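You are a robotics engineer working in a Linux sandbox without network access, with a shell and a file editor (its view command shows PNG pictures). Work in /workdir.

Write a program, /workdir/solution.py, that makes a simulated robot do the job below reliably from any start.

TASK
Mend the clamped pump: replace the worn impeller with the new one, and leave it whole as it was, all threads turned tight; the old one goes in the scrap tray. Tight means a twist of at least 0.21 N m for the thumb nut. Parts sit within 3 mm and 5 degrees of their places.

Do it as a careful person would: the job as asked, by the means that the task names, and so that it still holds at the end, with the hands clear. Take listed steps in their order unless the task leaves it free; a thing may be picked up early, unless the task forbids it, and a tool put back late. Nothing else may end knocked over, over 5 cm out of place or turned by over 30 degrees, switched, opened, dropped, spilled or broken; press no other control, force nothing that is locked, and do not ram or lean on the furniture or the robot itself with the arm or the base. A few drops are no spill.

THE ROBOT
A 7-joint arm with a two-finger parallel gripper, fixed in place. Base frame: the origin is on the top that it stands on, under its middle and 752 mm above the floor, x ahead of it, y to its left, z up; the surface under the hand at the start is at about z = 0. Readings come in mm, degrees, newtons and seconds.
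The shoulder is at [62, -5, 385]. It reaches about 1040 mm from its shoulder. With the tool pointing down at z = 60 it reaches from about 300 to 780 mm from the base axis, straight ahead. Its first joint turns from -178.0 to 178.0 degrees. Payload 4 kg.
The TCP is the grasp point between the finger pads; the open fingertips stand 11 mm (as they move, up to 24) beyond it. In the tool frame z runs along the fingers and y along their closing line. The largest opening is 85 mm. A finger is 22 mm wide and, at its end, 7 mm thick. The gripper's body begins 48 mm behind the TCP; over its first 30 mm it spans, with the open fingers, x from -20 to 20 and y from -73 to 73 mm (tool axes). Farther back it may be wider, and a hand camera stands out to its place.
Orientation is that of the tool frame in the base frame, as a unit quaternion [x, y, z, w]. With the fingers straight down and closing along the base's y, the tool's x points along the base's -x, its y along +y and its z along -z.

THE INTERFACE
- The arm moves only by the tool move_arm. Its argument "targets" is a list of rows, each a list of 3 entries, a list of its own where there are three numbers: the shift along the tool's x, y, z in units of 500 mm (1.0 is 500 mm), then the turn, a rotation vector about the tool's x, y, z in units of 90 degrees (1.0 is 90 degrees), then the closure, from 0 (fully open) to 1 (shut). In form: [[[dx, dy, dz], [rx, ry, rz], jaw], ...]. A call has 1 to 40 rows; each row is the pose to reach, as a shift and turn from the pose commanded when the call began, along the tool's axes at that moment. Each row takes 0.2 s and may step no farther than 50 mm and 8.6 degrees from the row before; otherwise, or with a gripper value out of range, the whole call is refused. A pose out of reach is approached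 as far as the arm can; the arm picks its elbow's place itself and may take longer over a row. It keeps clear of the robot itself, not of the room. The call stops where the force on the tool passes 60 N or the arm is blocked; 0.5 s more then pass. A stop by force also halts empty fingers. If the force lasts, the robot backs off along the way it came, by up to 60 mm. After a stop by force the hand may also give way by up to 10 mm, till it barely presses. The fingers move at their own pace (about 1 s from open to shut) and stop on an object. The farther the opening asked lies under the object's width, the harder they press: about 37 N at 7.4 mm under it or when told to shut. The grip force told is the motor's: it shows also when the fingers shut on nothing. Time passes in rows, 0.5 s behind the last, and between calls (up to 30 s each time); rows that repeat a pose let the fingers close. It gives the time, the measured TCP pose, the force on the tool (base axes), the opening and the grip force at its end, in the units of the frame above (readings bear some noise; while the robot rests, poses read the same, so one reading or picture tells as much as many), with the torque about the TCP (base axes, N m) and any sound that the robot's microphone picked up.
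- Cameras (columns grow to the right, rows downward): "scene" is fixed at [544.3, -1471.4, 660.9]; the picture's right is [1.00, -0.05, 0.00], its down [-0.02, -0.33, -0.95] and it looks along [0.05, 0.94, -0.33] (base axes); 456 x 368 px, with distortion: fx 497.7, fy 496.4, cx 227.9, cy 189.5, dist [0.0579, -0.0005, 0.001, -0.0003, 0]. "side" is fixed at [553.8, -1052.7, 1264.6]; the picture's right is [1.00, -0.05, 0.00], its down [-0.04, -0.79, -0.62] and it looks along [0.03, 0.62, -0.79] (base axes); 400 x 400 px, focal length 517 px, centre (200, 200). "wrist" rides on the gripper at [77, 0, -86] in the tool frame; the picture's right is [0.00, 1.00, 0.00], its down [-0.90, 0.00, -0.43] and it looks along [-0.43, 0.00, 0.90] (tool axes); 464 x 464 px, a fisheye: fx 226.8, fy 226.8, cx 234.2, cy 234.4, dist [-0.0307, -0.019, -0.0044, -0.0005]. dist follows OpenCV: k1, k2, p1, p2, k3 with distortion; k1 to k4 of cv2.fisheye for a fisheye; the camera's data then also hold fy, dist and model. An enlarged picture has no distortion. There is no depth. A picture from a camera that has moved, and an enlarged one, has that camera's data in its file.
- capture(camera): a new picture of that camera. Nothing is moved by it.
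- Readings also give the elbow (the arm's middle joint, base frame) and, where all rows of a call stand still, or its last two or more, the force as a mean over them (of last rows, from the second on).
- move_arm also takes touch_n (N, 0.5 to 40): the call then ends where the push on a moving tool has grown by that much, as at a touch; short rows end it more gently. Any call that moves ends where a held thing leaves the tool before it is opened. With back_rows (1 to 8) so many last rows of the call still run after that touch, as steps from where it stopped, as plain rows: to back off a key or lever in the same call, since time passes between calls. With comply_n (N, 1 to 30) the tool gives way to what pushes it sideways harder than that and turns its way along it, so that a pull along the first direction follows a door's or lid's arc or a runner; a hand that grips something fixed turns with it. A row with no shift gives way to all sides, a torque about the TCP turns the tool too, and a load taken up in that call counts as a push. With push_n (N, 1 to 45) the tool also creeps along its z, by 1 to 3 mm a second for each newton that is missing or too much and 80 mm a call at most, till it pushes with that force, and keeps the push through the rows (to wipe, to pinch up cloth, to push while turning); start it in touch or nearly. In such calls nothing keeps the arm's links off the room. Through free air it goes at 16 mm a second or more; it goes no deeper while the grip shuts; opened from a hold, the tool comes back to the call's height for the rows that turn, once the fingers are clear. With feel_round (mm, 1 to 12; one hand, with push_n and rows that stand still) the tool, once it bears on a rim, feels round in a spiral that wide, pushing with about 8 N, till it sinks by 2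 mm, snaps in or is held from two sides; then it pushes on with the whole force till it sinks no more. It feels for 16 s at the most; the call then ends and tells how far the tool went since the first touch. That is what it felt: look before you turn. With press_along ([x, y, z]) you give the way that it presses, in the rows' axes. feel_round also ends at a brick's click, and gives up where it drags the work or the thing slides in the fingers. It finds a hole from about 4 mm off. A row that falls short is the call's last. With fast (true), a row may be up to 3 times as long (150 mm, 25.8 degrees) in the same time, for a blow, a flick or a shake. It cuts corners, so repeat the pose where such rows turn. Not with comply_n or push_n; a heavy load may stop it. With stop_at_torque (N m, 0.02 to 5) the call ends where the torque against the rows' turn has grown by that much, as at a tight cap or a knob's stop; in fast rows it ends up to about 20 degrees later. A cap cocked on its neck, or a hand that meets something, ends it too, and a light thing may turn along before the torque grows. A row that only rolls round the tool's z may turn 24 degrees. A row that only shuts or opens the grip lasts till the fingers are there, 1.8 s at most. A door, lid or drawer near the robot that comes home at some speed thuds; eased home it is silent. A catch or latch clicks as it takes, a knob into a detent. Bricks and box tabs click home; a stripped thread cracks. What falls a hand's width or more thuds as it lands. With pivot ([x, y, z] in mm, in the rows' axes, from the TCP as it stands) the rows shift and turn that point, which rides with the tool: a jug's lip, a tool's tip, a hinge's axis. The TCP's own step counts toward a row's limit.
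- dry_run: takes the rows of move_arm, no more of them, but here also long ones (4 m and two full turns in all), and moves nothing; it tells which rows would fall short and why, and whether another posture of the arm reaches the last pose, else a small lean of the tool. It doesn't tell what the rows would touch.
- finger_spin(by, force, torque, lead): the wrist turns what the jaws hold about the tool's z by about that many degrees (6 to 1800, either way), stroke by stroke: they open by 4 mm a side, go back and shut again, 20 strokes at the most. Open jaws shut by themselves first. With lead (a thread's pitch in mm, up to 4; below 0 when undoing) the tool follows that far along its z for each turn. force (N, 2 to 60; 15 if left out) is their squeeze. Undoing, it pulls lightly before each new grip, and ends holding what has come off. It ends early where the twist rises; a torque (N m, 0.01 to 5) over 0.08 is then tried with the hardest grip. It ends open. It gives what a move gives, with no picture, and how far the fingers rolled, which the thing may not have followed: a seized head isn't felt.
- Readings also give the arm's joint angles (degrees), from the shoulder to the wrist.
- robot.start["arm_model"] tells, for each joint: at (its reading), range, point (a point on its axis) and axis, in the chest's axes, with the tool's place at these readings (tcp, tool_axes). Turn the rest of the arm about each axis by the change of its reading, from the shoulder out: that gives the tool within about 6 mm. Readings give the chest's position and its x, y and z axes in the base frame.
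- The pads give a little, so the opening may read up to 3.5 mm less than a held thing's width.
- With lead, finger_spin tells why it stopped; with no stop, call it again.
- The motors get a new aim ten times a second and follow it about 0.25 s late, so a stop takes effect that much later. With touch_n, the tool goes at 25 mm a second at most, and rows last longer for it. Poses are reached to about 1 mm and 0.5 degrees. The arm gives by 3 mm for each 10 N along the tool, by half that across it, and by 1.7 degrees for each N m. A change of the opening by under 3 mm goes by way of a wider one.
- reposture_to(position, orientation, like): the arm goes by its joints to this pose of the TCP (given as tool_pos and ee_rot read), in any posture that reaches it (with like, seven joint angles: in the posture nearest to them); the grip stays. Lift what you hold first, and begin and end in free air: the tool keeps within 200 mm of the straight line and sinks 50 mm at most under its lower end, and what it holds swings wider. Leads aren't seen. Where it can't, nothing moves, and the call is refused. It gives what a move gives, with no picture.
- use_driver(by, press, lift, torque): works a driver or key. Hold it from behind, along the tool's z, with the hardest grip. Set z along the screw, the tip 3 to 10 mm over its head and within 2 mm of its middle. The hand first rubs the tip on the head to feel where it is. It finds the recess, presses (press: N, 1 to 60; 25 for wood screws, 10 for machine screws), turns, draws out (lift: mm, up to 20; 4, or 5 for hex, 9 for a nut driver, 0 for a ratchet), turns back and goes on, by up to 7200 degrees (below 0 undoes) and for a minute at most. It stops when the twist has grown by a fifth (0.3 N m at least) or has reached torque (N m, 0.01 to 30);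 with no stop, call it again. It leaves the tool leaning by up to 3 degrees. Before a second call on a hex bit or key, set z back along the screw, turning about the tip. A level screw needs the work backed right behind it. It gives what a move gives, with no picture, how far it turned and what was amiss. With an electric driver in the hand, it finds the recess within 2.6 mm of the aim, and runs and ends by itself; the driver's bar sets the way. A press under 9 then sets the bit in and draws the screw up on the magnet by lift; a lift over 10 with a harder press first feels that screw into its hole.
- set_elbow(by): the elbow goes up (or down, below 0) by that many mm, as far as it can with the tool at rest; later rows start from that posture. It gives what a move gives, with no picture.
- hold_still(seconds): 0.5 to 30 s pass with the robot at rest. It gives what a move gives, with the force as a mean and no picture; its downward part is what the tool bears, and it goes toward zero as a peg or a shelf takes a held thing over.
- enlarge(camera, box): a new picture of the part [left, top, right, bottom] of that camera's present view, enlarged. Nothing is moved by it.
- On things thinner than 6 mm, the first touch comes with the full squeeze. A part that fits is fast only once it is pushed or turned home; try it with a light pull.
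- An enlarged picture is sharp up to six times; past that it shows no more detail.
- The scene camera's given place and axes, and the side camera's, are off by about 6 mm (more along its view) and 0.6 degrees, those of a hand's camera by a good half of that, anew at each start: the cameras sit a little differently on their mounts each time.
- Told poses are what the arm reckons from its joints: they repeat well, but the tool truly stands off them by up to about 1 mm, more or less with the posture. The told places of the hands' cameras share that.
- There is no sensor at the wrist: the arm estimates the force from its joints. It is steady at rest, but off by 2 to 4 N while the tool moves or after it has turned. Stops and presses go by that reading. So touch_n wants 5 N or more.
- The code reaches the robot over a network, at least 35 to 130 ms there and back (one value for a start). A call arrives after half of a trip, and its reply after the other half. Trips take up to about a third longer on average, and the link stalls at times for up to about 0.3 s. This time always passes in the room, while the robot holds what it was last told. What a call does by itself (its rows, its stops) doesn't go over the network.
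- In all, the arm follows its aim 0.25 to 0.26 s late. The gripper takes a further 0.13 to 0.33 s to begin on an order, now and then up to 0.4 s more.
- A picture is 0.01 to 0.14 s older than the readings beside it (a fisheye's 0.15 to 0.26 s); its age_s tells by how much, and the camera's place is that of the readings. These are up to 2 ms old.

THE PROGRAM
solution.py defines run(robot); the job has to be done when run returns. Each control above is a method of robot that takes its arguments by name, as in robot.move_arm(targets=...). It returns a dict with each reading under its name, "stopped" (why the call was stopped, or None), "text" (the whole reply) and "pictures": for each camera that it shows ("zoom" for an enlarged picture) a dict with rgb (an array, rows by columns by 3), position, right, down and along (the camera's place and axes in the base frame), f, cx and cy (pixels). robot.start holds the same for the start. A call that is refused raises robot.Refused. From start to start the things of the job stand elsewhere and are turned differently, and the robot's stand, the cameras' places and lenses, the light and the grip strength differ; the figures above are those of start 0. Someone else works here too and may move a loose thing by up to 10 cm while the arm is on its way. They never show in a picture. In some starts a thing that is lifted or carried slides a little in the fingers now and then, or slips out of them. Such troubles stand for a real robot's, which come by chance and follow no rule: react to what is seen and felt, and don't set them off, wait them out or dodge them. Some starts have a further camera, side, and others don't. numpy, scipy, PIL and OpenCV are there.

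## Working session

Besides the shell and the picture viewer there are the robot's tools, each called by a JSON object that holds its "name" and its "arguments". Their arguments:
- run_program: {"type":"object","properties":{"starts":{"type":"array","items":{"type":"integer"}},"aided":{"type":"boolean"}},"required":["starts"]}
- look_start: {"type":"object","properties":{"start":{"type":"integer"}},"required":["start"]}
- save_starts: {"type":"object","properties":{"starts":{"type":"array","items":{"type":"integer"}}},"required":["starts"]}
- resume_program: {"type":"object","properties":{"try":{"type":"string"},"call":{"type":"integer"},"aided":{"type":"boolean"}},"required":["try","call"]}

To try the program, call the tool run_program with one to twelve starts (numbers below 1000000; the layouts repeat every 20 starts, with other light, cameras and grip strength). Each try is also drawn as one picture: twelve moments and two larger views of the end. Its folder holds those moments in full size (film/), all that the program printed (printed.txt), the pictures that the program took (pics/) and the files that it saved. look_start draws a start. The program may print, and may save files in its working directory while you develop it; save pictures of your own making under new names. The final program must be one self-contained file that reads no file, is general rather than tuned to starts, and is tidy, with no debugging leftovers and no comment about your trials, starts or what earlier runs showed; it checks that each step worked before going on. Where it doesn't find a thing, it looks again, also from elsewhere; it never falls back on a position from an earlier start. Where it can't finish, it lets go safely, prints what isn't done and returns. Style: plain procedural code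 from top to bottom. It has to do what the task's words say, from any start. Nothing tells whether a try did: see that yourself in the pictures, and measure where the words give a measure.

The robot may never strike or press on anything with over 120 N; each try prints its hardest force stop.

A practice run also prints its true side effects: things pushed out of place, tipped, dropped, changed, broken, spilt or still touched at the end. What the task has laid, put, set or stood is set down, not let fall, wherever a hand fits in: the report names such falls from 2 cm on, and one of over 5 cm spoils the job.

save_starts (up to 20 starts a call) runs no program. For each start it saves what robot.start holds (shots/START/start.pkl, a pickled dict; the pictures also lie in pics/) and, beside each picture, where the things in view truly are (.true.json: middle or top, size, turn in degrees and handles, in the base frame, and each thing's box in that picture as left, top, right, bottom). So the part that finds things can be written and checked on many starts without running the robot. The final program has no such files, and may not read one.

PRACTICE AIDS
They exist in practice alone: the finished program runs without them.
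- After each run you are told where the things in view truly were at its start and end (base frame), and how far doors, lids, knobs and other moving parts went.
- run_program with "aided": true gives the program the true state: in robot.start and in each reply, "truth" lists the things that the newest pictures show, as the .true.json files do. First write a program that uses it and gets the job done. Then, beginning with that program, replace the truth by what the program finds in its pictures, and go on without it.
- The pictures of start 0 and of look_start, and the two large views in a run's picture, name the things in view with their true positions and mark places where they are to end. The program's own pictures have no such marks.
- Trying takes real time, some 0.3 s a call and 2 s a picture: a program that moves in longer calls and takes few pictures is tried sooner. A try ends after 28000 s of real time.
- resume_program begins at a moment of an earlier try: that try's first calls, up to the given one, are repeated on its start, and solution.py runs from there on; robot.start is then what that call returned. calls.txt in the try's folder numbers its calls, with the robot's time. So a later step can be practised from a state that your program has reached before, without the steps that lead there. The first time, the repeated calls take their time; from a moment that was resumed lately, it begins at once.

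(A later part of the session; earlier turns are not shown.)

```bash
cd /workdir && sed -i "s/not re.search('touch|torque grew|held thing',l)/not re.search('touch|torque grew|held thing|set_el',l)/; s/fmax=(round(F,1)/fmax=(round(float(F),1)/" dev/audit.py && python3 dev/audit.py 032
```

```text
032_start40 Fmax (11.8, '#227', 'screw_on (first nut)') {'look_for': 4, 'examine': 0, 'pick_up': 6, 'park': 3, 'slide_on': 4, 'draw_off': 8, 'tq': 2, 'touch': 4}
032_start41 Fmax (14.3, '#70', 'take_off (first nut)') {'look_for': 4, 'examine': 0, 'pick_up': 6, 'park': 3, 'slide_on': 4, 'draw_off': 8, 'tq': 2, 'touch': 6}
032_start42 Fmax (14.2, '#107', 'take_off (second nut)') {'look_for': 7, 'examine': 10, 'pick_up': 4, 'park': 3, 'slide_on': 2, 'draw_off': 6, 'tq': 0, 'touch': 3}
      put_on (cover) #201  heard: thud, thud, thud
      ! put_on Slipped the cover slipped out of the fingers
      ! recover Stuck the cover was not found
      ! recover Stuck the cover was not found
      ! recover Stuck the cover was not found
032_start43 Fmax (11.7, '#53', 'take_off (first nut)') {'look_for': 6, 'examine': 0, 'pick_up': 9, 'park': 5, 'slide_on': 5, 'draw_off': 11, 'tq': 2, 'touch': 8}
      put_on (new impeller) check_grip False
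      ! screw_on Slipped the first nut slipped out of the fingers
032_start44 Fmax (12.6, '#62', 'take_off (first nut)') {'look_for': 4, 'examine': 0, 'pick_up': 6, 'park': 3, 'slide_on': 4, 'draw_off': 8, 'tq': 2, 'touch': 5}
032_start45 Fmax (13.4, '#74', 'take_off (first nut)') {'look_for': 5, 'examine': 0, 'pick_up': 6, 'park': 3, 'slide_on': 4, 'draw_off': 8, 'tq': 7, 'touch': 4}
      put_on (new impeller) take_hold False
032_start46 Fmax (13.0, '#78', 'take_off (first nut)') {'look_for': 6, 'examine': 0, 'pick_up': 8, 'park': 4, 'slide_on': 5, 'draw_off': 10, 'tq': 3, 'touch': 6}
      ! take_off Slipped the second nut slipped out of the fingers
      ! screw_on Slipped the second nut slipped out of the fingers
032_start47 Fmax (10.2, '#319', 'screw_on (second nut)') {'look_for': 5, 'examine': 0, 'pick_up': 7, 'park': 4, 'slide_on': 4, 'draw_off': 9, 'tq': 2, 'touch': 7}
      put_on (cover) take_hold False
032_start48 Fmax (13.4, '#107', 'take_off (second nut)') {'look_for': 4, 'examine': 0, 'pick_up': 6, 'park': 3, 'slide_on': 4, 'draw_off': 8, 'tq': 3, 'touch': 4}
032_start49 Fmax (14.5, '#223', 'screw_on (first nut)') {'look_for': 4, 'examine': 0, 'pick_up': 6, 'park': 3, 'slide_on': 4, 'draw_off': 8, 'tq': 2, 'touch': 5}
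032_start50 Fmax (22.5, '#113', 'take_off (second nut)') {'look_for': 5, 'examine': 0, 'pick_up': 6, 'park': 3, 'slide_on': 4, 'draw_off': 8, 'tq': 3, 'touch': 6}
032_start51 Fmax (13.9, '#362', 'screw_on (second nut)') {'look_for': 8, 'examine': 1, 'pick_up': 9, 'park': 3, 'slide_on': 4, 'draw_off': 11, 'tq': 2, 'touch': 7}
      ! scrap Slipped the worn impeller slipped out of the fingers
      ! scrap Slipped the worn impeller slipped out of the fingers
      ! scrap Slipped the worn impeller slipped out of the fingers
```

```bash
cd /workdir && ls && ls runs | tail -15 && wc -l src/*.py && cat src/1_head.py
```

```text
dev
pics
runs
shots
solution.py
src
src_011
src_032
start0
031_start32
031_start35
031_start5
032_start40
032_start41
032_start42
032_start43
032_start44
032_start45
032_start46
032_start47
032_start48
032_start49
032_start50
032_start51
  192 src/1_head.py
  355 src/2_vision.py
  201 src/3_scene.py
  248 src/4_motion.py
  371 src/5_handle.py
  315 src/6_job.py
 1682 total
"""Replace the worn impeller of the clamped pump.

Lengths are in mm, angles in degrees. A pose is a pair (position, rotation) in the base frame.
A part's origin is the middle of its underside. The hand's heading is the direction of its
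camera side, and its twist is that heading counted from the arm's own direction.
"""
import cv2
import numpy as np
from scipy import ndimage
from scipy.optimize import least_squares
from scipy.spatial import KDTree
from scipy.spatial.transform import Rotation

UP = np.array([0.0, 0.0, 1.0])
UNTURNED = Rotation.identity()

# The robot: lengths of its links, and how near to and far from the shoulder the wrist may be.
SHOULDER = np.array([60.0, 0.0, 385.0])
UPPER_ARM, FOREARM, HAND = 421.0, 314.0, 310.0
NEAREST, REACH = 250.0, 718.0
PAD, FINGERTIP = 16.0, 24.0
CAMERA_OUT = 77.0
MAX_TWIST, MAX_LEAN = 125.0, 81.0

# Its stand: two corners, the top, and the azimuths between which the arm stays clear of the mast.
STAND_LOW, STAND_HIGH, STAND_TOP = np.array([-100.0, -165.0]), np.array([125.0, 215.0]), 105.0
RIGHTMOST, LEFTMOST = -150.0, 88.0

# The pump: heights over the bench, the distance of each stud from the shaft, and the studs' pitch.
DECK_Z, SHAFT_TOP_Z, COVER_TOP_Z, THREAD_Z, STUD_TOP_Z = 172.0, 192.0, 204.0, 210.0, 215.0
STUD_OUT = 54.0
PITCH = 1.0

# How far the hand turns a nut in one stroke, and the twist (N m) that a tight nut must withstand.
STROKE = 220.0
TIGHT_TORQUE = 0.3

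# The things: outer radius, height, height of the waist, and the tilt from which they settle upright.
RADIUS = {"nut": 14.0, "impeller": 28.0, "cover": 64.0, "tray": 105.0, "pump": 97.0}
HEIGHT = {"nut": 16.0, "impeller": 24.0, "cover": 47.0}
WAIST = {"nut": 8.0, "impeller": 5.0, "cover": 16.0}
TIPPING = {"nut": 33.0, "impeller": 55.0, "cover": 64.0}
COLOUR = {"nut": "brass", "impeller": "brass", "cover": "grey", "pump": "grey", "tray": "red"}
KIND = {"first nut": "nut", "second nut": "nut", "worn impeller": "impeller", "new impeller": "impeller",
        "cover": "cover", "tray": "tray", "pump": "pump"}

# What a part may lie on beside the mat: two corners in that thing's axes, and the height.
TRAY_FLOOR_Z = 4.0
PLATFORMS = {"tray": ([-74, -59], [74, 59], TRAY_FLOOR_Z), "pump": ([-70, -85], [70, 55], 8.0)}

# A thing's patch of colour seen from above: its height, its least half width, its least and most area.
PATCH = {"nut": (10, 3, 130, 1300), "impeller": (10, 4, 480, 4500), "cover": (25, 14, 2600, 13000),
         "tray": (28, 25, 15000, 32000)}

# Ways to grip each part, the one for fitting it first: the point between the pads, the width there,
# the hand's headings and its largest lean in the part's axes, and the height that the tips keep over.
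ALL_ROUND = np.arange(0.0, 360.0, 15.0)
NUT_GRIP_Z, NUT_WIDTH = 11.0, 27.7
GRIPS = {
    "nut": [([0, 0, NUT_GRIP_Z], NUT_WIDTH, ALL_ROUND, 180, -np.inf)],
    "impeller": [([0, 0, 22.5], 19.6, ALL_ROUND, 50, 14), ([0, 0, 3], 55.5, ALL_ROUND, 180, -np.inf)],
    "cover": [([0, 0, 42], 10.0, (90, 270), 50, 34), ([57, 0, 16], 19.0, (0, 180), 180, -np.inf),
              ([-57, 0, 16], 19.0, (0, 180), 180, -np.inf)],
}

# The map of the bench: cell size, half width, and the height of the tallest things on it.
CELL, MAP_HALF, TALLEST = 10.0, 1100.0, 290.0

LIGHT, WARMTH = 0, 1

state = {}


class Slipped(Exception):
    """The held part has left the fingers or shifted too far in them."""


class Stuck(Exception):
    """A step can't be done."""


# ---------------------------------------------------------------- geometry

def first(entry):
    return entry[0]


def wrap(angle, period=360.0):
    return (angle + period / 2) % period - period / 2


def direction(angle):
    a = np.radians(angle)
    return np.stack([np.cos(a), np.sin(a), 0 * a], -1)


def bearing(vector):
    return np.degrees(np.arctan2(vector[..., 1], vector[..., 0]))


def azimuth(point):
    return bearing(point - SHOULDER)


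def level_distance(a, b):
    return np.linalg.norm((np.asarray(a) - b)[..., :2], axis=-1)


def at_height(point, z):
    return np.array([point[0], point[1], z], float)


def turn(vector):
    return Rotation.from_rotvec(np.asarray(vector, float), degrees=True)


def facing(heading, lean=0.0):
    """The hand pointing down; a positive lean swings the fingers toward the camera side."""
    return turn(heading * UP) * turn([180, 0, 0]) * turn([0, lean, 0])


def tilt_of(axis):
    """The rotation vector that takes the vertical to this axis."""
    cross = np.cross(UP, axis)
    size = np.linalg.norm(cross)
    return cross / max(size, 1e-9) * np.degrees(np.arctan2(size, axis[2]))


def tilt_and_yaw(rotation, up=UP):
    tilt = tilt_of(rotation.apply(up))
    return tilt, bearing((turn(-tilt) * rotation).apply([1, 0, 0]))


def tilt_angle(rotation):
    return np.degrees(np.arccos(np.clip(rotation.apply(UP)[2], -1, 1)))


def compose(a, b):
    return a[0] + a[1].apply(b[0]), a[1] * b[1]


def invert(pose):
    return -pose[1].inv().apply(pose[0]), pose[1].inv()


def placed(points, pose):
    return pose[0] + np.asarray(points, float) @ pose[1].as_matrix().T


def raised(pose, by, up=UP):
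    return pose[0] + by * up, pose[1]


def turned_about(pose, point, rotation):
    """The pose turned about one of its own points."""
    return placed(point, pose) - (rotation * pose[1]).apply(point), rotation * pose[1]


# ---------------------------------------------------------------- shapes, each a list of convex solids

def drum(radius, low, high, x=0.0):
    ring = radius * direction(ALL_ROUND) + [x, 0, 0]
    return np.vstack([ring + low * UP, ring + high * UP])


def block(low, high):
    x, y = [np.linspace(a, b, int((b - a) / 8) + 2) for a, b in zip(low[:2], high[:2])]
    return np.stack(np.meshgrid(x, y, [low[2], high[2]]), -1).reshape(-1, 3)


SOLIDS = {
    "nut": [drum(8, 0, 5), drum(13.8, 5, 15.5)],
    "impeller": [drum(28, 0, 3), drum(24, 3, 12), drum(10, 12, 24)],
    "cover": [drum(43, 0, 32), drum(9.5, 0, 32, STUD_OUT), drum(9.5, 0, 32, -STUD_OUT),
              block([-5, -21, 32], [5, 21, 47])],
    "tray": [block([-80, -65, -4], [80, 65, 0]),
             block([-80, -65, 0], [80, -59, 31]), block([-80, 59, 0], [80, 65, 31]),
             block([-80, -65, 0], [-74, 65, 31]), block([74, -65, 0], [80, 65, 31])],
    "pump": [drum(45, -10, 0), drum(5, 0, 20), drum(3, 0, 43, STUD_OUT), drum(3, 0, 43, -STUD_OUT),
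             block([-64, -10, -10], [64, 10, 0]), block([-13, -75, -164], [13, -48, -22]),
             block([-70, -85, -172], [70, 55, -164])],
}


def surface(kind, pose):
    return placed(np.vstack(SOLIDS[kind]), pose)


def lowest(kind, pose):
    return surface(kind, pose)[:, 2].min()
```

```bash
cd /workdir && cat src/5_handle.py
```

```text
# ---------------------------------------------------------------- finding the pump

def stud(name):
    """The foot of this nut's stud."""
    return placed([STUD_OUT if name == "first nut" else -STUD_OUT, 0, 0], state["places"]["pump"])


def note_whole_pump(pose):
    state["places"].update({"pump": pose, "cover": pose, "worn impeller": pose})
    for name in ("first nut", "second nut"):
        state["places"][name] = at_height(stud(name), COVER_TOP_Z), UNTURNED


def sight_pump():
    """The cover's rough pose if the hand camera sees it from here."""
    for guess in pump_candidates(wide_view()):
        picture = close_up("cover", guess, 20)
        pose = search(picture, OUTLINE["cover"], guess, 15, yawed(guess[1], "cover", 12))
        pose, quality = refine(picture, OUTLINE["cover"], pose, np.array([4, 4, 2, 0.3, 0.3, 3]))
        if quality > 0.5:
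            return at_height(pose[0], DECK_Z), turn(tilt_and_yaw(pose[1])[1] * UP)
    return None


def with_post_behind(pose):
    """The pump's pose, turned by half if need be so that the long side of its foot plate is at -y."""
    x, y, _ = placed(state["cells"][state["filled"][0]], invert(pose)).T
    sides = np.sign(y[(abs(x) < 65) & (abs(y) > 62) & (abs(y) < 85)])
    return pose if sides.sum() <= 0 else (pose[0], pose[1] * turn(180 * UP))


def find_pump():
    """Find the pump, then measure it and the hand camera's mounting from several sides."""
    pose = sight_pump()
    take_posture()
    home = azimuth(tool()[0])
    for swing in (0, 30, -30, 60, -60, 100, -100, 140, -140):
        if pose is None and RIGHTMOST < home + swing < LEFTMOST:
            travel(viewpoint(SHOULDER + 560 * direction(home + swing), 400.0))
            rest()
            pose = sight_pump()
        if pose is not None:
            note_whole_pump(pose)
            pictures = []
            for z, twist, back in ((370, 0, CAMERA_OUT), (315, 95, 0), (265, 0, CAMERA_OUT), (258, -95, 0)):
                travel(viewpoint(pose[0], z, twist + swing / 10, back))
                rest()
                wide_view()
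                pictures.append(raw_close_up("cover", pose, 12))
            pose = calibrate(pictures, pose)
        if pose is not None:
            note_whole_pump(with_post_behind(pose))
            note_place("pump", state["places"]["pump"])
            return
    raise Stuck("the pump was not found")


# ---------------------------------------------------------------- finding the loose things

def on_pump(pose):
    return pose[0][2] > DECK_Z - 30


def tray_in(picture):
    """The pose of the tray's floor if all of the tray shows in this wide view."""
    for _, points in patches(picture, "tray"):
        middle, (length, width), angle = cv2.minAreaRect(points.astype(np.float32))
        if width > length:
            length, width, angle = width, length, angle + 90
        if 150 < length < 185 and 120 < width < 155:
            pose, eye = (at_height(middle, TRAY_FLOOR_Z), turn(angle * UP)), picture["position"]
            rays = surface("tray", pose) - eye
            shown = (eye + rays * (PATCH["tray"][0] - eye[2]) / rays[:, 2:])[:, :2].astype(np.float32)
            return at_height(2 * pose[0][:2] - cv2.minAreaRect(shown)[0], TRAY_FLOOR_Z), pose[1]
    return None


def on_ground(place):
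    """The point under the place on the mat, on the pump's foot plate or on the tray's floor."""
    for name, (low, high, z) in PLATFORMS.items():
        if name in state["places"]:
            local = placed(place, invert(state["places"][name]))[:2]
            if ((local > low) & (local < high)).all():
                return at_height(place, z)
    return at_height(place, 0)


def guesses_in(picture, name, last):
    """Rough poses at which this wide view may show the part, the nearest to its last place first."""
    kind, pump = KIND[name], state["places"]["pump"]
    guesses = [(on_ground(place), UNTURNED) for place, _ in patches(picture, name)]
    if name in state["places"] and level_distance(last[0], pump[0]) < 200:
        if kind == "cover":
            guesses.append(raised(pump, 20))
        else:
            level = COVER_TOP_Z if kind == "nut" else DECK_Z + 8
            guesses += [(place, UNTURNED) for place, _ in patches(picture, name, level)]
    return sorted(guesses, key=lambda guess: level_distance(guess[0], last[0]))[:3]


def fit_perched_cover(pictures):
    """The pose of the cover if it lies in some way on the studs, or None."""
    pump = state["places"]["pump"]
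    guesses = [compose(pump, (z * UP, turn([rock, dip, 0]))) for dip in (0, 12, -12)
               for rock in range(-60, 61, 12) for z in (38, 12)]
    for picture in pictures:
        pose = fit_freely(picture, "cover", [pump] + guesses, 45)
        if pose is not None:
            return pose
    return None


def fit_tumbled(pictures, name, place):
    """The pose of a part that lies in any way near the place, or None. Its edges tell which face is up."""
    kind = KIND[name]
    pose = fit_silhouettes(pictures, kind, place, look_alikes(name))
    if pose is None or abs(lowest(kind, pose) - place[2]) > 40:
        return None
    if 60 < tilt_angle(pose[1]) < 120:
        return pose
    face_up = pose if tilt_angle(pose[1]) < 90 else turned_over(kind, pose)
    level = turned_about(face_up, WAIST[kind] * UP, turn(-tilt_and_yaw(face_up[1])[0]))
    for picture in pictures:
        seen = fit_freely(picture, kind, [face_up, level], 8)
        if seen is not None:
            return raised(seen, max(0.0, -lowest(kind, seen)))
    if kind == "cover":
        return pose if tilt_angle(pose[1]) > 90 else turned_over(kind, pose)
    return pose if 35 < tilt_angle(pose[1]) < 145 else None


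def examine(name, guess):
    """Look at a place from three sides; the pose of the part if it lies there, or None."""
    kind, pictures = KIND[name], []
    state["jaw"] = 0.0
    for twist in (100, -100, 0):
        go_and_look(viewpoint(guess[0], guess[0][2] + 110 + RADIUS[kind], twist, 10))
        pictures.append(close_up(kind, guess, 40))
    if kind == "cover" and on_pump(guess):
        return fit_perched_cover(pictures)
    return fit_tumbled(pictures, name, guess[0])


def is_another(name, pose):
    """Whether what was seen at the pose is the other part of the same kind, by its colour or its place."""
    if name == "worn impeller":
        if saturation_of(close_up("impeller", pose), "impeller", pose) > state["worn_saturation"] + 0.15:
            return True
    return any(other != name and KIND[other] == KIND[name] and np.linalg.norm(pose[0] - known[0]) < 10
               for other, known in state["places"].items())


def part_in(picture, name, last, examined):
    """The pose of a part that shows in this wide view: the likeliest patch that proves to be it."""
    kind, guesses = KIND[name], guesses_in(picture, name, last)
    for guess in guesses:
        pose = None if on_pump(guess) else fit_upright(close_up(kind, guess, 25), kind, guess[0], 25)
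        if pose is not None and not is_another(name, pose):
            return pose
    for guess in guesses:
        if all(np.linalg.norm(guess[0] - place) > 25 for place in examined):
            examined.append(guess[0])
            pose = examine(name, guess)
            if pose is not None and not is_another(name, pose):
                return pose
    return None


def look_for(name):
    """Find a loose thing: from here, then from over where it was, then from all round the pump."""
    pump = state["places"]["pump"]
    last, examined = state["places"].get(name, pump), []
    views = [viewpoint(last[0], 320.0, twist) for twist in (0, 100, -100)]
    views += [viewpoint(pump[0] + out * direction(azimuth(pump[0]) + angle), 340.0, twist) for out, angle, twist
              in ((230, 70, 70), (230, -70, -70), (230, -130, -60), (230, 130, 60), (450, 110, 0), (450, -110, 0))]
    for view in ([state["aim"]] if tool()[0][2] > 200 else []) + views:
        go_and_look(view)
        picture = wide_view()
        pose = tray_in(picture) if name == "tray" else part_in(picture, name, last, examined)
        if pose is not None:
            note_place(name, pose)
            return pose
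    raise Stuck(f"the {name} was not found")


# ---------------------------------------------------------------- picking up

def tips_over(hand, width, z):
    """The pose of the hand, raised if need be so that the open fingertips stay over this height."""
    corners = placed([[x, y * (width / 2 + 14), FINGERTIP] for x in (-11, 11) for y in (-1, 1)], hand)
    return raised(hand, max(0.0, z - corners[:, 2].min()))


def alike(a, b):
    """Whether two poses of the hand are turned in much the same way."""
    return (a[1] * b[1].inv()).magnitude() < np.radians(35)


def grasp_for(name, pose, failed, planned=None):
    """The hand's pose and the width for as square a grip as there is room for.

    It shuns grips like the failed ones, and keeps to the planned one if it can.
    """
    kind, options = KIND[name], []
    floor = lowest(kind, pose)
    for rank, (point, width, headings, most, tip_z) in enumerate(GRIPS[kind]):
        for heading in headings:
            for lean in range(-most, most + 1, 10):
                way = np.sin(np.radians(lean)) * direction(heading) - np.cos(np.radians(lean)) * UP
                if way[:2] @ point[:2] < 1 and pose[1].apply(way)[2] < -0.45:
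                    hand = compose(pose, tips_over((point - PAD * way, facing(heading, lean)), width, tip_z))
                    cost = abs(lean) + max(0, abs(lean) - 60) + 20 * (lean != 0) + 40 * (rank > 0)
                    cost += sum(50 for other in failed if alike(hand, other))
                    cost += 60 * (planned is not None and not alike(hand, planned))
                    options.append((cost, tips_over(hand, width, floor + 2), width))
    return best_hand(options, floor, name)


def take_hold(name, pose, width):
    """Shut the fingers on the part that is at this pose; open them again if it isn't between them."""
    set_jaw(1.0)
    if not has_width(width):
        rest(loaded=True)
    if not has_width(width):
        set_jaw(jaw_for(max(width, state["reading"]["finger_gap"]) + 16))
        return False
    state["held"], state["grip"] = name, compose(invert(tool()), pose)
    del state["places"][name]
    return True


def held_pose():
    return compose(tool(), state["grip"])


def let_go(room=14.0):
    state["places"][state["held"]], state["held"] = held_pose(), None
    set_jaw(jaw_for(state["reading"]["finger_gap"] + room))


def draw_off(clear_z):
    """Lift the held part gently until its foot is at this height; let go of it if it doesn't come."""
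    name = state["held"]
    for _ in range(4):
        goal = within_reach(raised(state["aim"], max(3.0, clear_z - lowest(KIND[name], held_pose()))))
        if follow(line(state["aim"], goal, 5.0), touch_n=20):
            return
        if state["reading"]["ft_force"][2] < -25:
            break
    let_go()
    raise Stuck(f"the {name} does not come off")


def look_again(name, pose):
    """The part's pose as seen from just over it, or None if it is no longer there."""
    kind = KIND[name]
    if on_pump(pose):
        return pose
    rest()
    picture = close_up(kind, pose, 18)
    if tilt_angle(pose[1]) > 25:
        there = evidence(picture, kind, [])[silhouette(picture, kind, pose) > 0]
        return pose if there.size and (there > -1).mean() > 0.4 else None
    return fit_upright(picture, kind, pose[0], 18) or fit_freely(picture, kind, [pose], 8)


def pick_up(name):
    """Grip a loose part and lift it clear."""
    pose, failed = state["places"][name], []
    for _ in range(8):
        grasp, width = grasp_for(name, pose, failed)
        state["jaw"] = jaw_for(width + 16)
        travel(raised(grasp, 55, -grasp[1].apply(UP)))
        lift_elbow()
        seen = look_again(name, pose)
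        if seen is None:
            pose = look_for(name)
            continue
        pose, planned = seen, grasp
        note_place(name, pose)
        grasp, width = grasp_for(name, pose, failed, planned)
        if np.linalg.norm(grasp[0] - planned[0]) > 12 or not alike(grasp, planned):
            continue
        back = -grasp[1].apply(UP)
        if (settle(raised(grasp, 24, back)) and lower(grasp, 10, past=0, up=back) < 2.0
                and take_hold(name, pose, width)):
            draw_off(STUD_TOP_Z + 10 if on_pump(pose) else lowest(KIND[name], pose) + 15)
            return
        failed.append(grasp)
        move(within_reach(raised(grasp, 55, back)), 10.0)
        if on_pump(pose):
            pose = look_for(name)
    raise Stuck(f"the {name} could not be gripped")


def askew():
    """The angle between the held part's axis and the fingers."""
    return 180 - tilt_angle(state["grip"][1])


def check_grip():
    """Measure how the held part now sits in the fingers; tell whether it could be made out."""
    kind = KIND[state["held"]]
    rest()
    pads, closing = placed(PAD * UP, invert(state["grip"])), tool()[1].apply([0, 1, 0])
    guesses = [raised(turned_about(held_pose(), pads, turn(pivot * closing)), -slide)
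               for pivot in (0, 8, -8, 16, -16, 25, -25) for slide in (0, 5, 10)]
    pose = fit_freely(close_up(kind, held_pose(), 10), kind, guesses, 8)
    if pose is None or np.linalg.norm(placed(pads, pose) - placed(pads, held_pose())) > 14:
        return False
    state["grip"] = compose(invert(tool()), pose)
    return True


# ---------------------------------------------------------------- setting down

def placing_hand(place):
    """The pose of the hand that sets the held part down at the place, as upright as there is room for."""
    kind, width, options = KIND[state["held"]], state["reading"]["finger_gap"], []
    righting = -tilt_of((facing(0) * state["grip"][1]).apply(UP) + [1e-6, 0, 0])
    angle = np.linalg.norm(righting)
    for lean in [angle, *np.arange(0.0, min(angle, MAX_LEAN), 10.0)]:
        for heading in azimuth(place) + np.arange(-120, 121, 15):
            rotation = turn(heading * UP) * turn(righting * lean / angle) * facing(0)
            for out in (-15, 15):
                rotation = within_reach((place + out * direction(azimuth(place)), rotation))[1]
            part = compose((0 * UP, rotation), state["grip"])
            hand = place - at_height(placed(WAIST[kind] * UP, part), lowest(kind, part)), rotation
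            tilt = tilt_angle(part[1])
            cost = tilt if tilt < TIPPING[kind] else 3 * TIPPING[kind] + abs(tilt - 90) + 90 * (tilt > 97)
            options.append((cost, tips_over(hand, width, place[2] + 0.5), width))
    return best_hand(options, place[2])[0]


def hover_over(place):
    """Carry the held part to just over the place; the pose of the hand that sets it down there."""
    hand = placing_hand(place)
    travel(raised(hand, 55))
    lift_elbow()
    if askew() < 55 and check_grip():
        hand = placing_hand(place)
        travel(raised(hand, 55))
    return hand


def put_down(hand, place, slack):
    """Lower the held part and let go, if it bears no more than slack over the place; tell whether it did."""
    name = state["held"]
    if lower(hand, 7, past=8, near=2) > slack + askew() / 15:
        rise(40)
        return False
    pose = raised(held_pose(), place[2] - lowest(KIND[name], held_pose()))
    let_go()
    rise(55, 15.0)
    if tilt_angle(pose[1]) < 8:
        note_place(name, (at_height(pose[0], place[2]), turn(tilt_and_yaw(pose[1])[1] * UP)))
    else:
        look_for(name)
    return True


def park():
    """Set the held part down on a free spot of the mat."""
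    for slack in (4.5, 14, 14, 20):
        spot = free_spot(state["held"], 150 if askew() < 12 else 300)
        if put_down(hover_over(spot), spot, slack):
            return
        state["felt"].append(spot + drum(45, 0, 45))
    raise Stuck(f"the {state['held']} could not be set down")
```

```bash
cd /workdir && cat src/6_job.py
```

```text
# ---------------------------------------------------------------- taking the pump apart

def spiral(pose, axis, angle, climb):
    """Poses that turn the hand about a vertical axis and lift it by climb on the way."""
    count = int(abs(angle) / 8.0) + 1
    turns = [(share, turn(share * angle * UP)) for share in np.arange(1, count + 1) / count]
    return [(axis + spin.apply(pose[0] - axis) + share * climb * UP, spin * pose[1]) for share, spin in turns]


def rolling(angle, step):
    """Poses that roll the hand about its own axis, beginning with the present one."""
    position, rotation = state["aim"]
    return [(position, rotation * turn(-done * UP)) for done in np.linspace(0, angle, int(abs(angle) / step) + 2)]


def roll(angle, shut, end):
    """Shut or open the fingers round a nut, roll the hand by the angle, and go on to the end pose."""
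    path = rolling(angle, 23.0)
    path += line(path[-1], end, 10.0)
    if not follow(path, [1.0 if shut else jaw_for(NUT_WIDTH + 11)] * len(path), loaded=shut):
        raise Stuck("the hand was stopped while turning a nut")


def nut_hand(name, z, twist):
    """The pose of the hand on a nut whose foot is at this height of its stud."""
    return at_height(stud(name), z + NUT_GRIP_Z + PAD), facing(azimuth(stud(name)) + twist)


def unscrew(name):
    """Turn a nut off its stud, pulling lightly after each stroke to feel whether it is free."""
    z = np.clip(state["places"][name][0][2], COVER_TOP_Z, THREAD_Z)
    state["jaw"] = jaw_for(NUT_WIDTH + 11)
    hand = nut_hand(name, z, -STROKE / 2)
    travel(raised(hand, 35))
    if not settle(raised(hand, 18)) or lower(hand, 10, past=0) > 2.0:
        raise Stuck(f"the fingers do not fit round the {name}")
    for _ in range(16):
        z = min(z + PITCH * STROKE / 360, THREAD_Z + 1)
        hand = nut_hand(name, z, STROKE / 2)
        roll(STROKE, True, raised(hand, 4))
        if not has_width(NUT_WIDTH):
            raise Slipped(f"the {name} slipped out of the fingers")
        if tool()[0][2] - hand[0][2] > 2.4:
            state["held"], state["grip"] = name, compose(invert(hand), (at_height(stud(name), z), UNTURNED))
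            del state["places"][name]
            draw_off(STUD_TOP_Z + 12)
            return
        follow([hand], loaded=True)
        roll(-STROKE, False, nut_hand(name, z, -STROKE / 2))
    raise Stuck(f"the {name} does not come off its thread")


def take(name):
    """Take a part from wherever it is."""
    place, rotation = state["places"][name]
    on_stud = level_distance(place, stud(name)) < 3 and DECK_Z < place[2] < STUD_TOP_Z - 2
    if KIND[name] == "nut" and on_stud and tilt_angle(rotation) < 10:
        unscrew(name)
    else:
        pick_up(name)


def fetch(name):
    """End up holding a part squarely from above, setting it down and taking it anew if need be."""
    for _ in range(6):
        take(name)
        if askew() < 12 and has_width(GRIPS[KIND[name]][0][1]):
            return
        park()
    raise Stuck(f"the {name} could not be gripped from above")


def take_off(name):
    take(name)
    park()


def measure(name):
    """Look straight down on the worn impeller to learn its colour and how the hexagonal shaft is turned."""
    pump = state["places"]["pump"]
    state["jaw"] = jaw_for(50)
    for twist in (0, 50, -50, 100, -100):
        travel(viewpoint(pump[0], 262, twist, 65))
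        rest()
        picture = close_up("impeller", pump, 11)
        pose = fit_upright(picture, "impeller", pump[0], 5)
        if pose is not None:
            state["shaft"] = state["places"][name] = pump[0], pose[1]
            state["worn_saturation"] = saturation_of(picture, "impeller", pose)
            return
    raise Stuck(f"the {name} was not seen on its shaft")


def spot_in_tray():
    """A place on the tray's floor, off its middle if that is near the robot or the pump, or far away."""
    pump = state["places"]["pump"]
    spots = placed([[x, y, 0] for x in (0, -10, 10, -20, 20) for y in (0, -10, 10)], state["places"]["tray"])
    out = level_distance(spots, SHOULDER)
    merit = np.minimum(out, 280) - np.maximum(out, 690) + np.minimum(level_distance(spots, pump[0]), 170)
    return spots[merit.argmax()]


def tray_is_in_place():
    rim = placed(level_grid(31 * UP, 1.0, 0.05) * [70, 55, 1], state["places"]["tray"])
    mat, red = ground_shares(wide_view(), rim)
    return mat < 0.01 < red


def lies_in_tray(name):
    """Whether the part that was just set down is seen there with the tray all round it."""
    pose = look_again(name, state["places"][name]) or look_for(name)
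    mat, red = ground_shares(wide_view(), pose[0] + drum(RADIUS[KIND[name]] + 8, 0, 10)[None])
    return mat < 0.03 and red > 0.2 and lowest(KIND[name], pose) < 12


def scrap(name):
    for _ in range(6):
        if not state["held"]:
            fetch(name)
        spot = spot_in_tray()
        hand = hover_over(spot)
        if tray_is_in_place() and put_down(hand, spot, 14) and lies_in_tray(name):
            return
        look_for("tray")
    raise Stuck(f"the {name} could not be put in the tray")


# ---------------------------------------------------------------- putting it together

def upright_hand(place, heading):
    """The pose of the hand, with about this heading, that stands the held part upright at the place."""
    rotation = facing(heading)
    rotation = turn(-tilt_of((rotation * state["grip"][1]).apply(UP))) * rotation
    return place - rotation.apply(state["grip"][0]), rotation


def seating_hand(seat):
    """The pose of the hand that has the held part on its seat, turned to match shaft or studs."""
    kind, ahead = KIND[state["held"]], azimuth(seat[0])
    if kind == "nut":
        return upright_hand(seat[0], ahead + STROKE / 2)
    yaw = tilt_and_yaw(upright_hand(seat[0], ahead)[1] * state["grip"][1])[1]
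    return upright_hand(seat[0], ahead + wrap(tilt_and_yaw(seat[1])[1] - yaw, 180 if kind == "cover" else 60))


def slide_on(seat, top_z, force):
    """Lower the held part to its seat over a shaft or studs that end at top_z, trying small offsets."""
    name, length = state["held"], top_z - seat[0][2]
    if level_distance(held_pose()[0], seat[0]) > 3:
        travel(raised(seating_hand(seat), STUD_TOP_Z + 25 - seat[0][2]))
        lift_elbow()
    lower(raised(seating_hand(seat), length + 10), 10, past=0)
    for nudge in [0 * UP] * 2 + [size * direction(angle) for size in (1.1, 2.2) for angle in (0, 180, 90, 270)]:
        if not check_grip() or askew() > 15:
            raise Slipped(f"the {name} has shifted in the fingers")
        hand = seating_hand(seat)
        hand = placed(nudge, hand), hand[1]
        if settle(raised(hand, length + 4)) and abs(lower(hand, force, past=5, near=1.5)) < 2.0:
            return
        draw_off(top_z + 8)
    raise Stuck(f"the {name} does not go on")


def confirm_seat(name, seat):
    """Draw back, and make sure with the camera that the part sits at the pose."""
    kind = KIND[name]
    state["places"][name] = seat
    rise(35)
    for twist in (None, 60, -60):
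        if twist is not None:
            travel(viewpoint(seat[0], 275, twist, 55))
        rest()
        seen = fit_upright(close_up(kind, seat), kind, seat[0], 6)
        if seen is not None and level_distance(seen[0], seat[0]) < 1.3:
            return
    raise Stuck(f"the {name} is not seated")


def put_on(name):
    """Put the new impeller on its shaft, or the cover on its studs."""
    seat, top_z = (state["places"]["pump"], STUD_TOP_Z) if name == "cover" else (state["shaft"], SHAFT_TOP_Z)
    fetch(name)
    slide_on(seat, top_z, 15)
    let_go()
    confirm_seat(name, seat)


def start_thread(name):
    """Set the held nut on its stud and turn it under a light push until a pull no longer lifts it."""
    axis, advance = at_height(stud(name), THREAD_Z), PITCH * STROKE / 360
    for push in (1.5, 2.5, 3.5, 3.5):
        slide_on((axis, UNTURNED), STUD_TOP_Z, 10)
        bearing_z, pressed = tool()[0][2], raised(state["aim"], -push)
        follow([pressed] + spiral(pressed, axis, -STROKE, -advance), loaded=True)
        turned = at_height(state["aim"][0], bearing_z - advance), state["aim"][1]
        follow([raised(turned, 4)], loaded=True)
        if tool()[0][2] - turned[0][2] < 2.4:
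            follow([turned], loaded=True)
            let_go(11)
            move(nut_hand(name, THREAD_Z - advance, -STROKE / 2))
            return THREAD_Z - advance
        draw_off(STUD_TOP_Z + 12)
        follow(spiral(state["aim"], axis, STROKE, 0.0))
    raise Stuck(f"the {name} does not take its thread")


def tighten(name):
    """Turn the nut home, until it withstands a fresh grip at once. Each stroke ends with a firm turn."""
    for _ in range(8):
        roll(STROKE / 2 - present_twist(), False, nut_hand(name, COVER_TOP_Z, STROKE / 2))
        set_jaw(1.0)
        follow(rolling(40 - STROKE, 10.0), loaded=True, stop_at_torque=TIGHT_TORQUE)
        withstood = "torque" in (state["reading"]["stopped"] or "") and present_twist() > STROKE / 2 - 25
        follow(rolling(-40, 8.0), loaded=True)
        if withstood and has_width(NUT_WIDTH):
            set_jaw(jaw_for(NUT_WIDTH + 14))
            return
    raise Stuck(f"the {name} does not get tight")


def screw_on(name):
    fetch(name)
    z, advance = start_thread(name), PITCH * STROKE / 360
    while z - advance > COVER_TOP_Z + 0.3:
        roll(STROKE, False, nut_hand(name, z, STROKE / 2))
        z -= advance
        roll(-STROKE, True, nut_hand(name, z, -STROKE / 2))
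    tighten(name)
    confirm_seat(name, (at_height(stud(name), COVER_TOP_Z), UNTURNED))


# ---------------------------------------------------------------- the job

def begin(robot):
    state.clear()
    state.update(robot=robot, reading=robot.start, jaw=0.0, held=None, places={}, felt=[], mount_error=np.zeros(6),
                 cells=level_grid(0 * UP, MAP_HALF, CELL), layers=np.arange(0.0, TALLEST, 20.0))
    state["aim"] = tool()
    state["camera"] = labelled(robot.start["pictures"]["wrist"])
    state["filled"] = np.ones((len(state["layers"]), *state["cells"].shape[:2]), bool)
    for picture in robot.start["pictures"].values():
        carve(picture)


def find(name):
    """Find a thing; a loose one is then looked at once more from above."""
    if name == "pump":
        find_pump()
    else:
        go_and_look(viewpoint(look_for(name)[0], 320.0))
        look_for(name)


def recover(name):
    """Get back to empty fingers and a known place for the part, so that its step can begin anew."""
    if state["held"]:
        draw_off(STUD_TOP_Z + 10 if on_pump(held_pose()) else 30)
        park()
    else:
        set_jaw(jaw_for(max(40, state["reading"]["finger_gap"] + 8)))
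        rise(40)
        look_for(name)


def carry_out(step, name):
    """Do a step, beginning it anew after a mishap; None if it is done, else what stands in the way."""
    patience, trouble = 10, None
    while patience > 0:
        try:
            if trouble is not None and step not in (find, measure):
                recover(name)
            step(name)
            return None
        except (Slipped, Stuck, state["robot"].Refused) as mishap:
            trouble = str(mishap)
            patience -= 1 if isinstance(mishap, Slipped) else 3
    return trouble


def empty_hand():
    """Set down what the hand still holds: on a free spot, or else on whatever is below it."""
    try:
        recover(state["held"])
    except Stuck:
        if state["held"]:
            lower(raised(state["aim"], -lowest(KIND[state["held"]], held_pose())), 7)
            let_go()


def withdraw():
    """Take the hand clear, with nothing left in it."""
    try:
        if state["held"]:
            empty_hand()
        set_jaw(jaw_for(max(40, state["reading"]["finger_gap"])))
        rise(80, 20.0)
    except (Slipped, Stuck, state["robot"].Refused) as mishap:
        print(f"The hand is not clear: {mishap}.")


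def run(robot):
    steps = [(find, "pump"), (find, "new impeller"), (find, "tray"),
             (take_off, "first nut"), (take_off, "second nut"), (take_off, "cover"),
             (measure, "worn impeller"), (scrap, "worn impeller"),
             (put_on, "new impeller"), (put_on, "cover"), (screw_on, "first nut"), (screw_on, "second nut")]
    begin(robot)
    for done, (step, name) in enumerate(steps):
        trouble = carry_out(step, name)
        if trouble is not None:
            left = ", ".join(f"{step.__name__.replace('_', ' ')} the {name}" for step, name in steps[done:])
            print(f"Stopped: {trouble}. Not done: {left}.")
            break
    else:
        print("The pump is whole with its new impeller, and the worn one is in the scrap tray.")
    withdraw()
```

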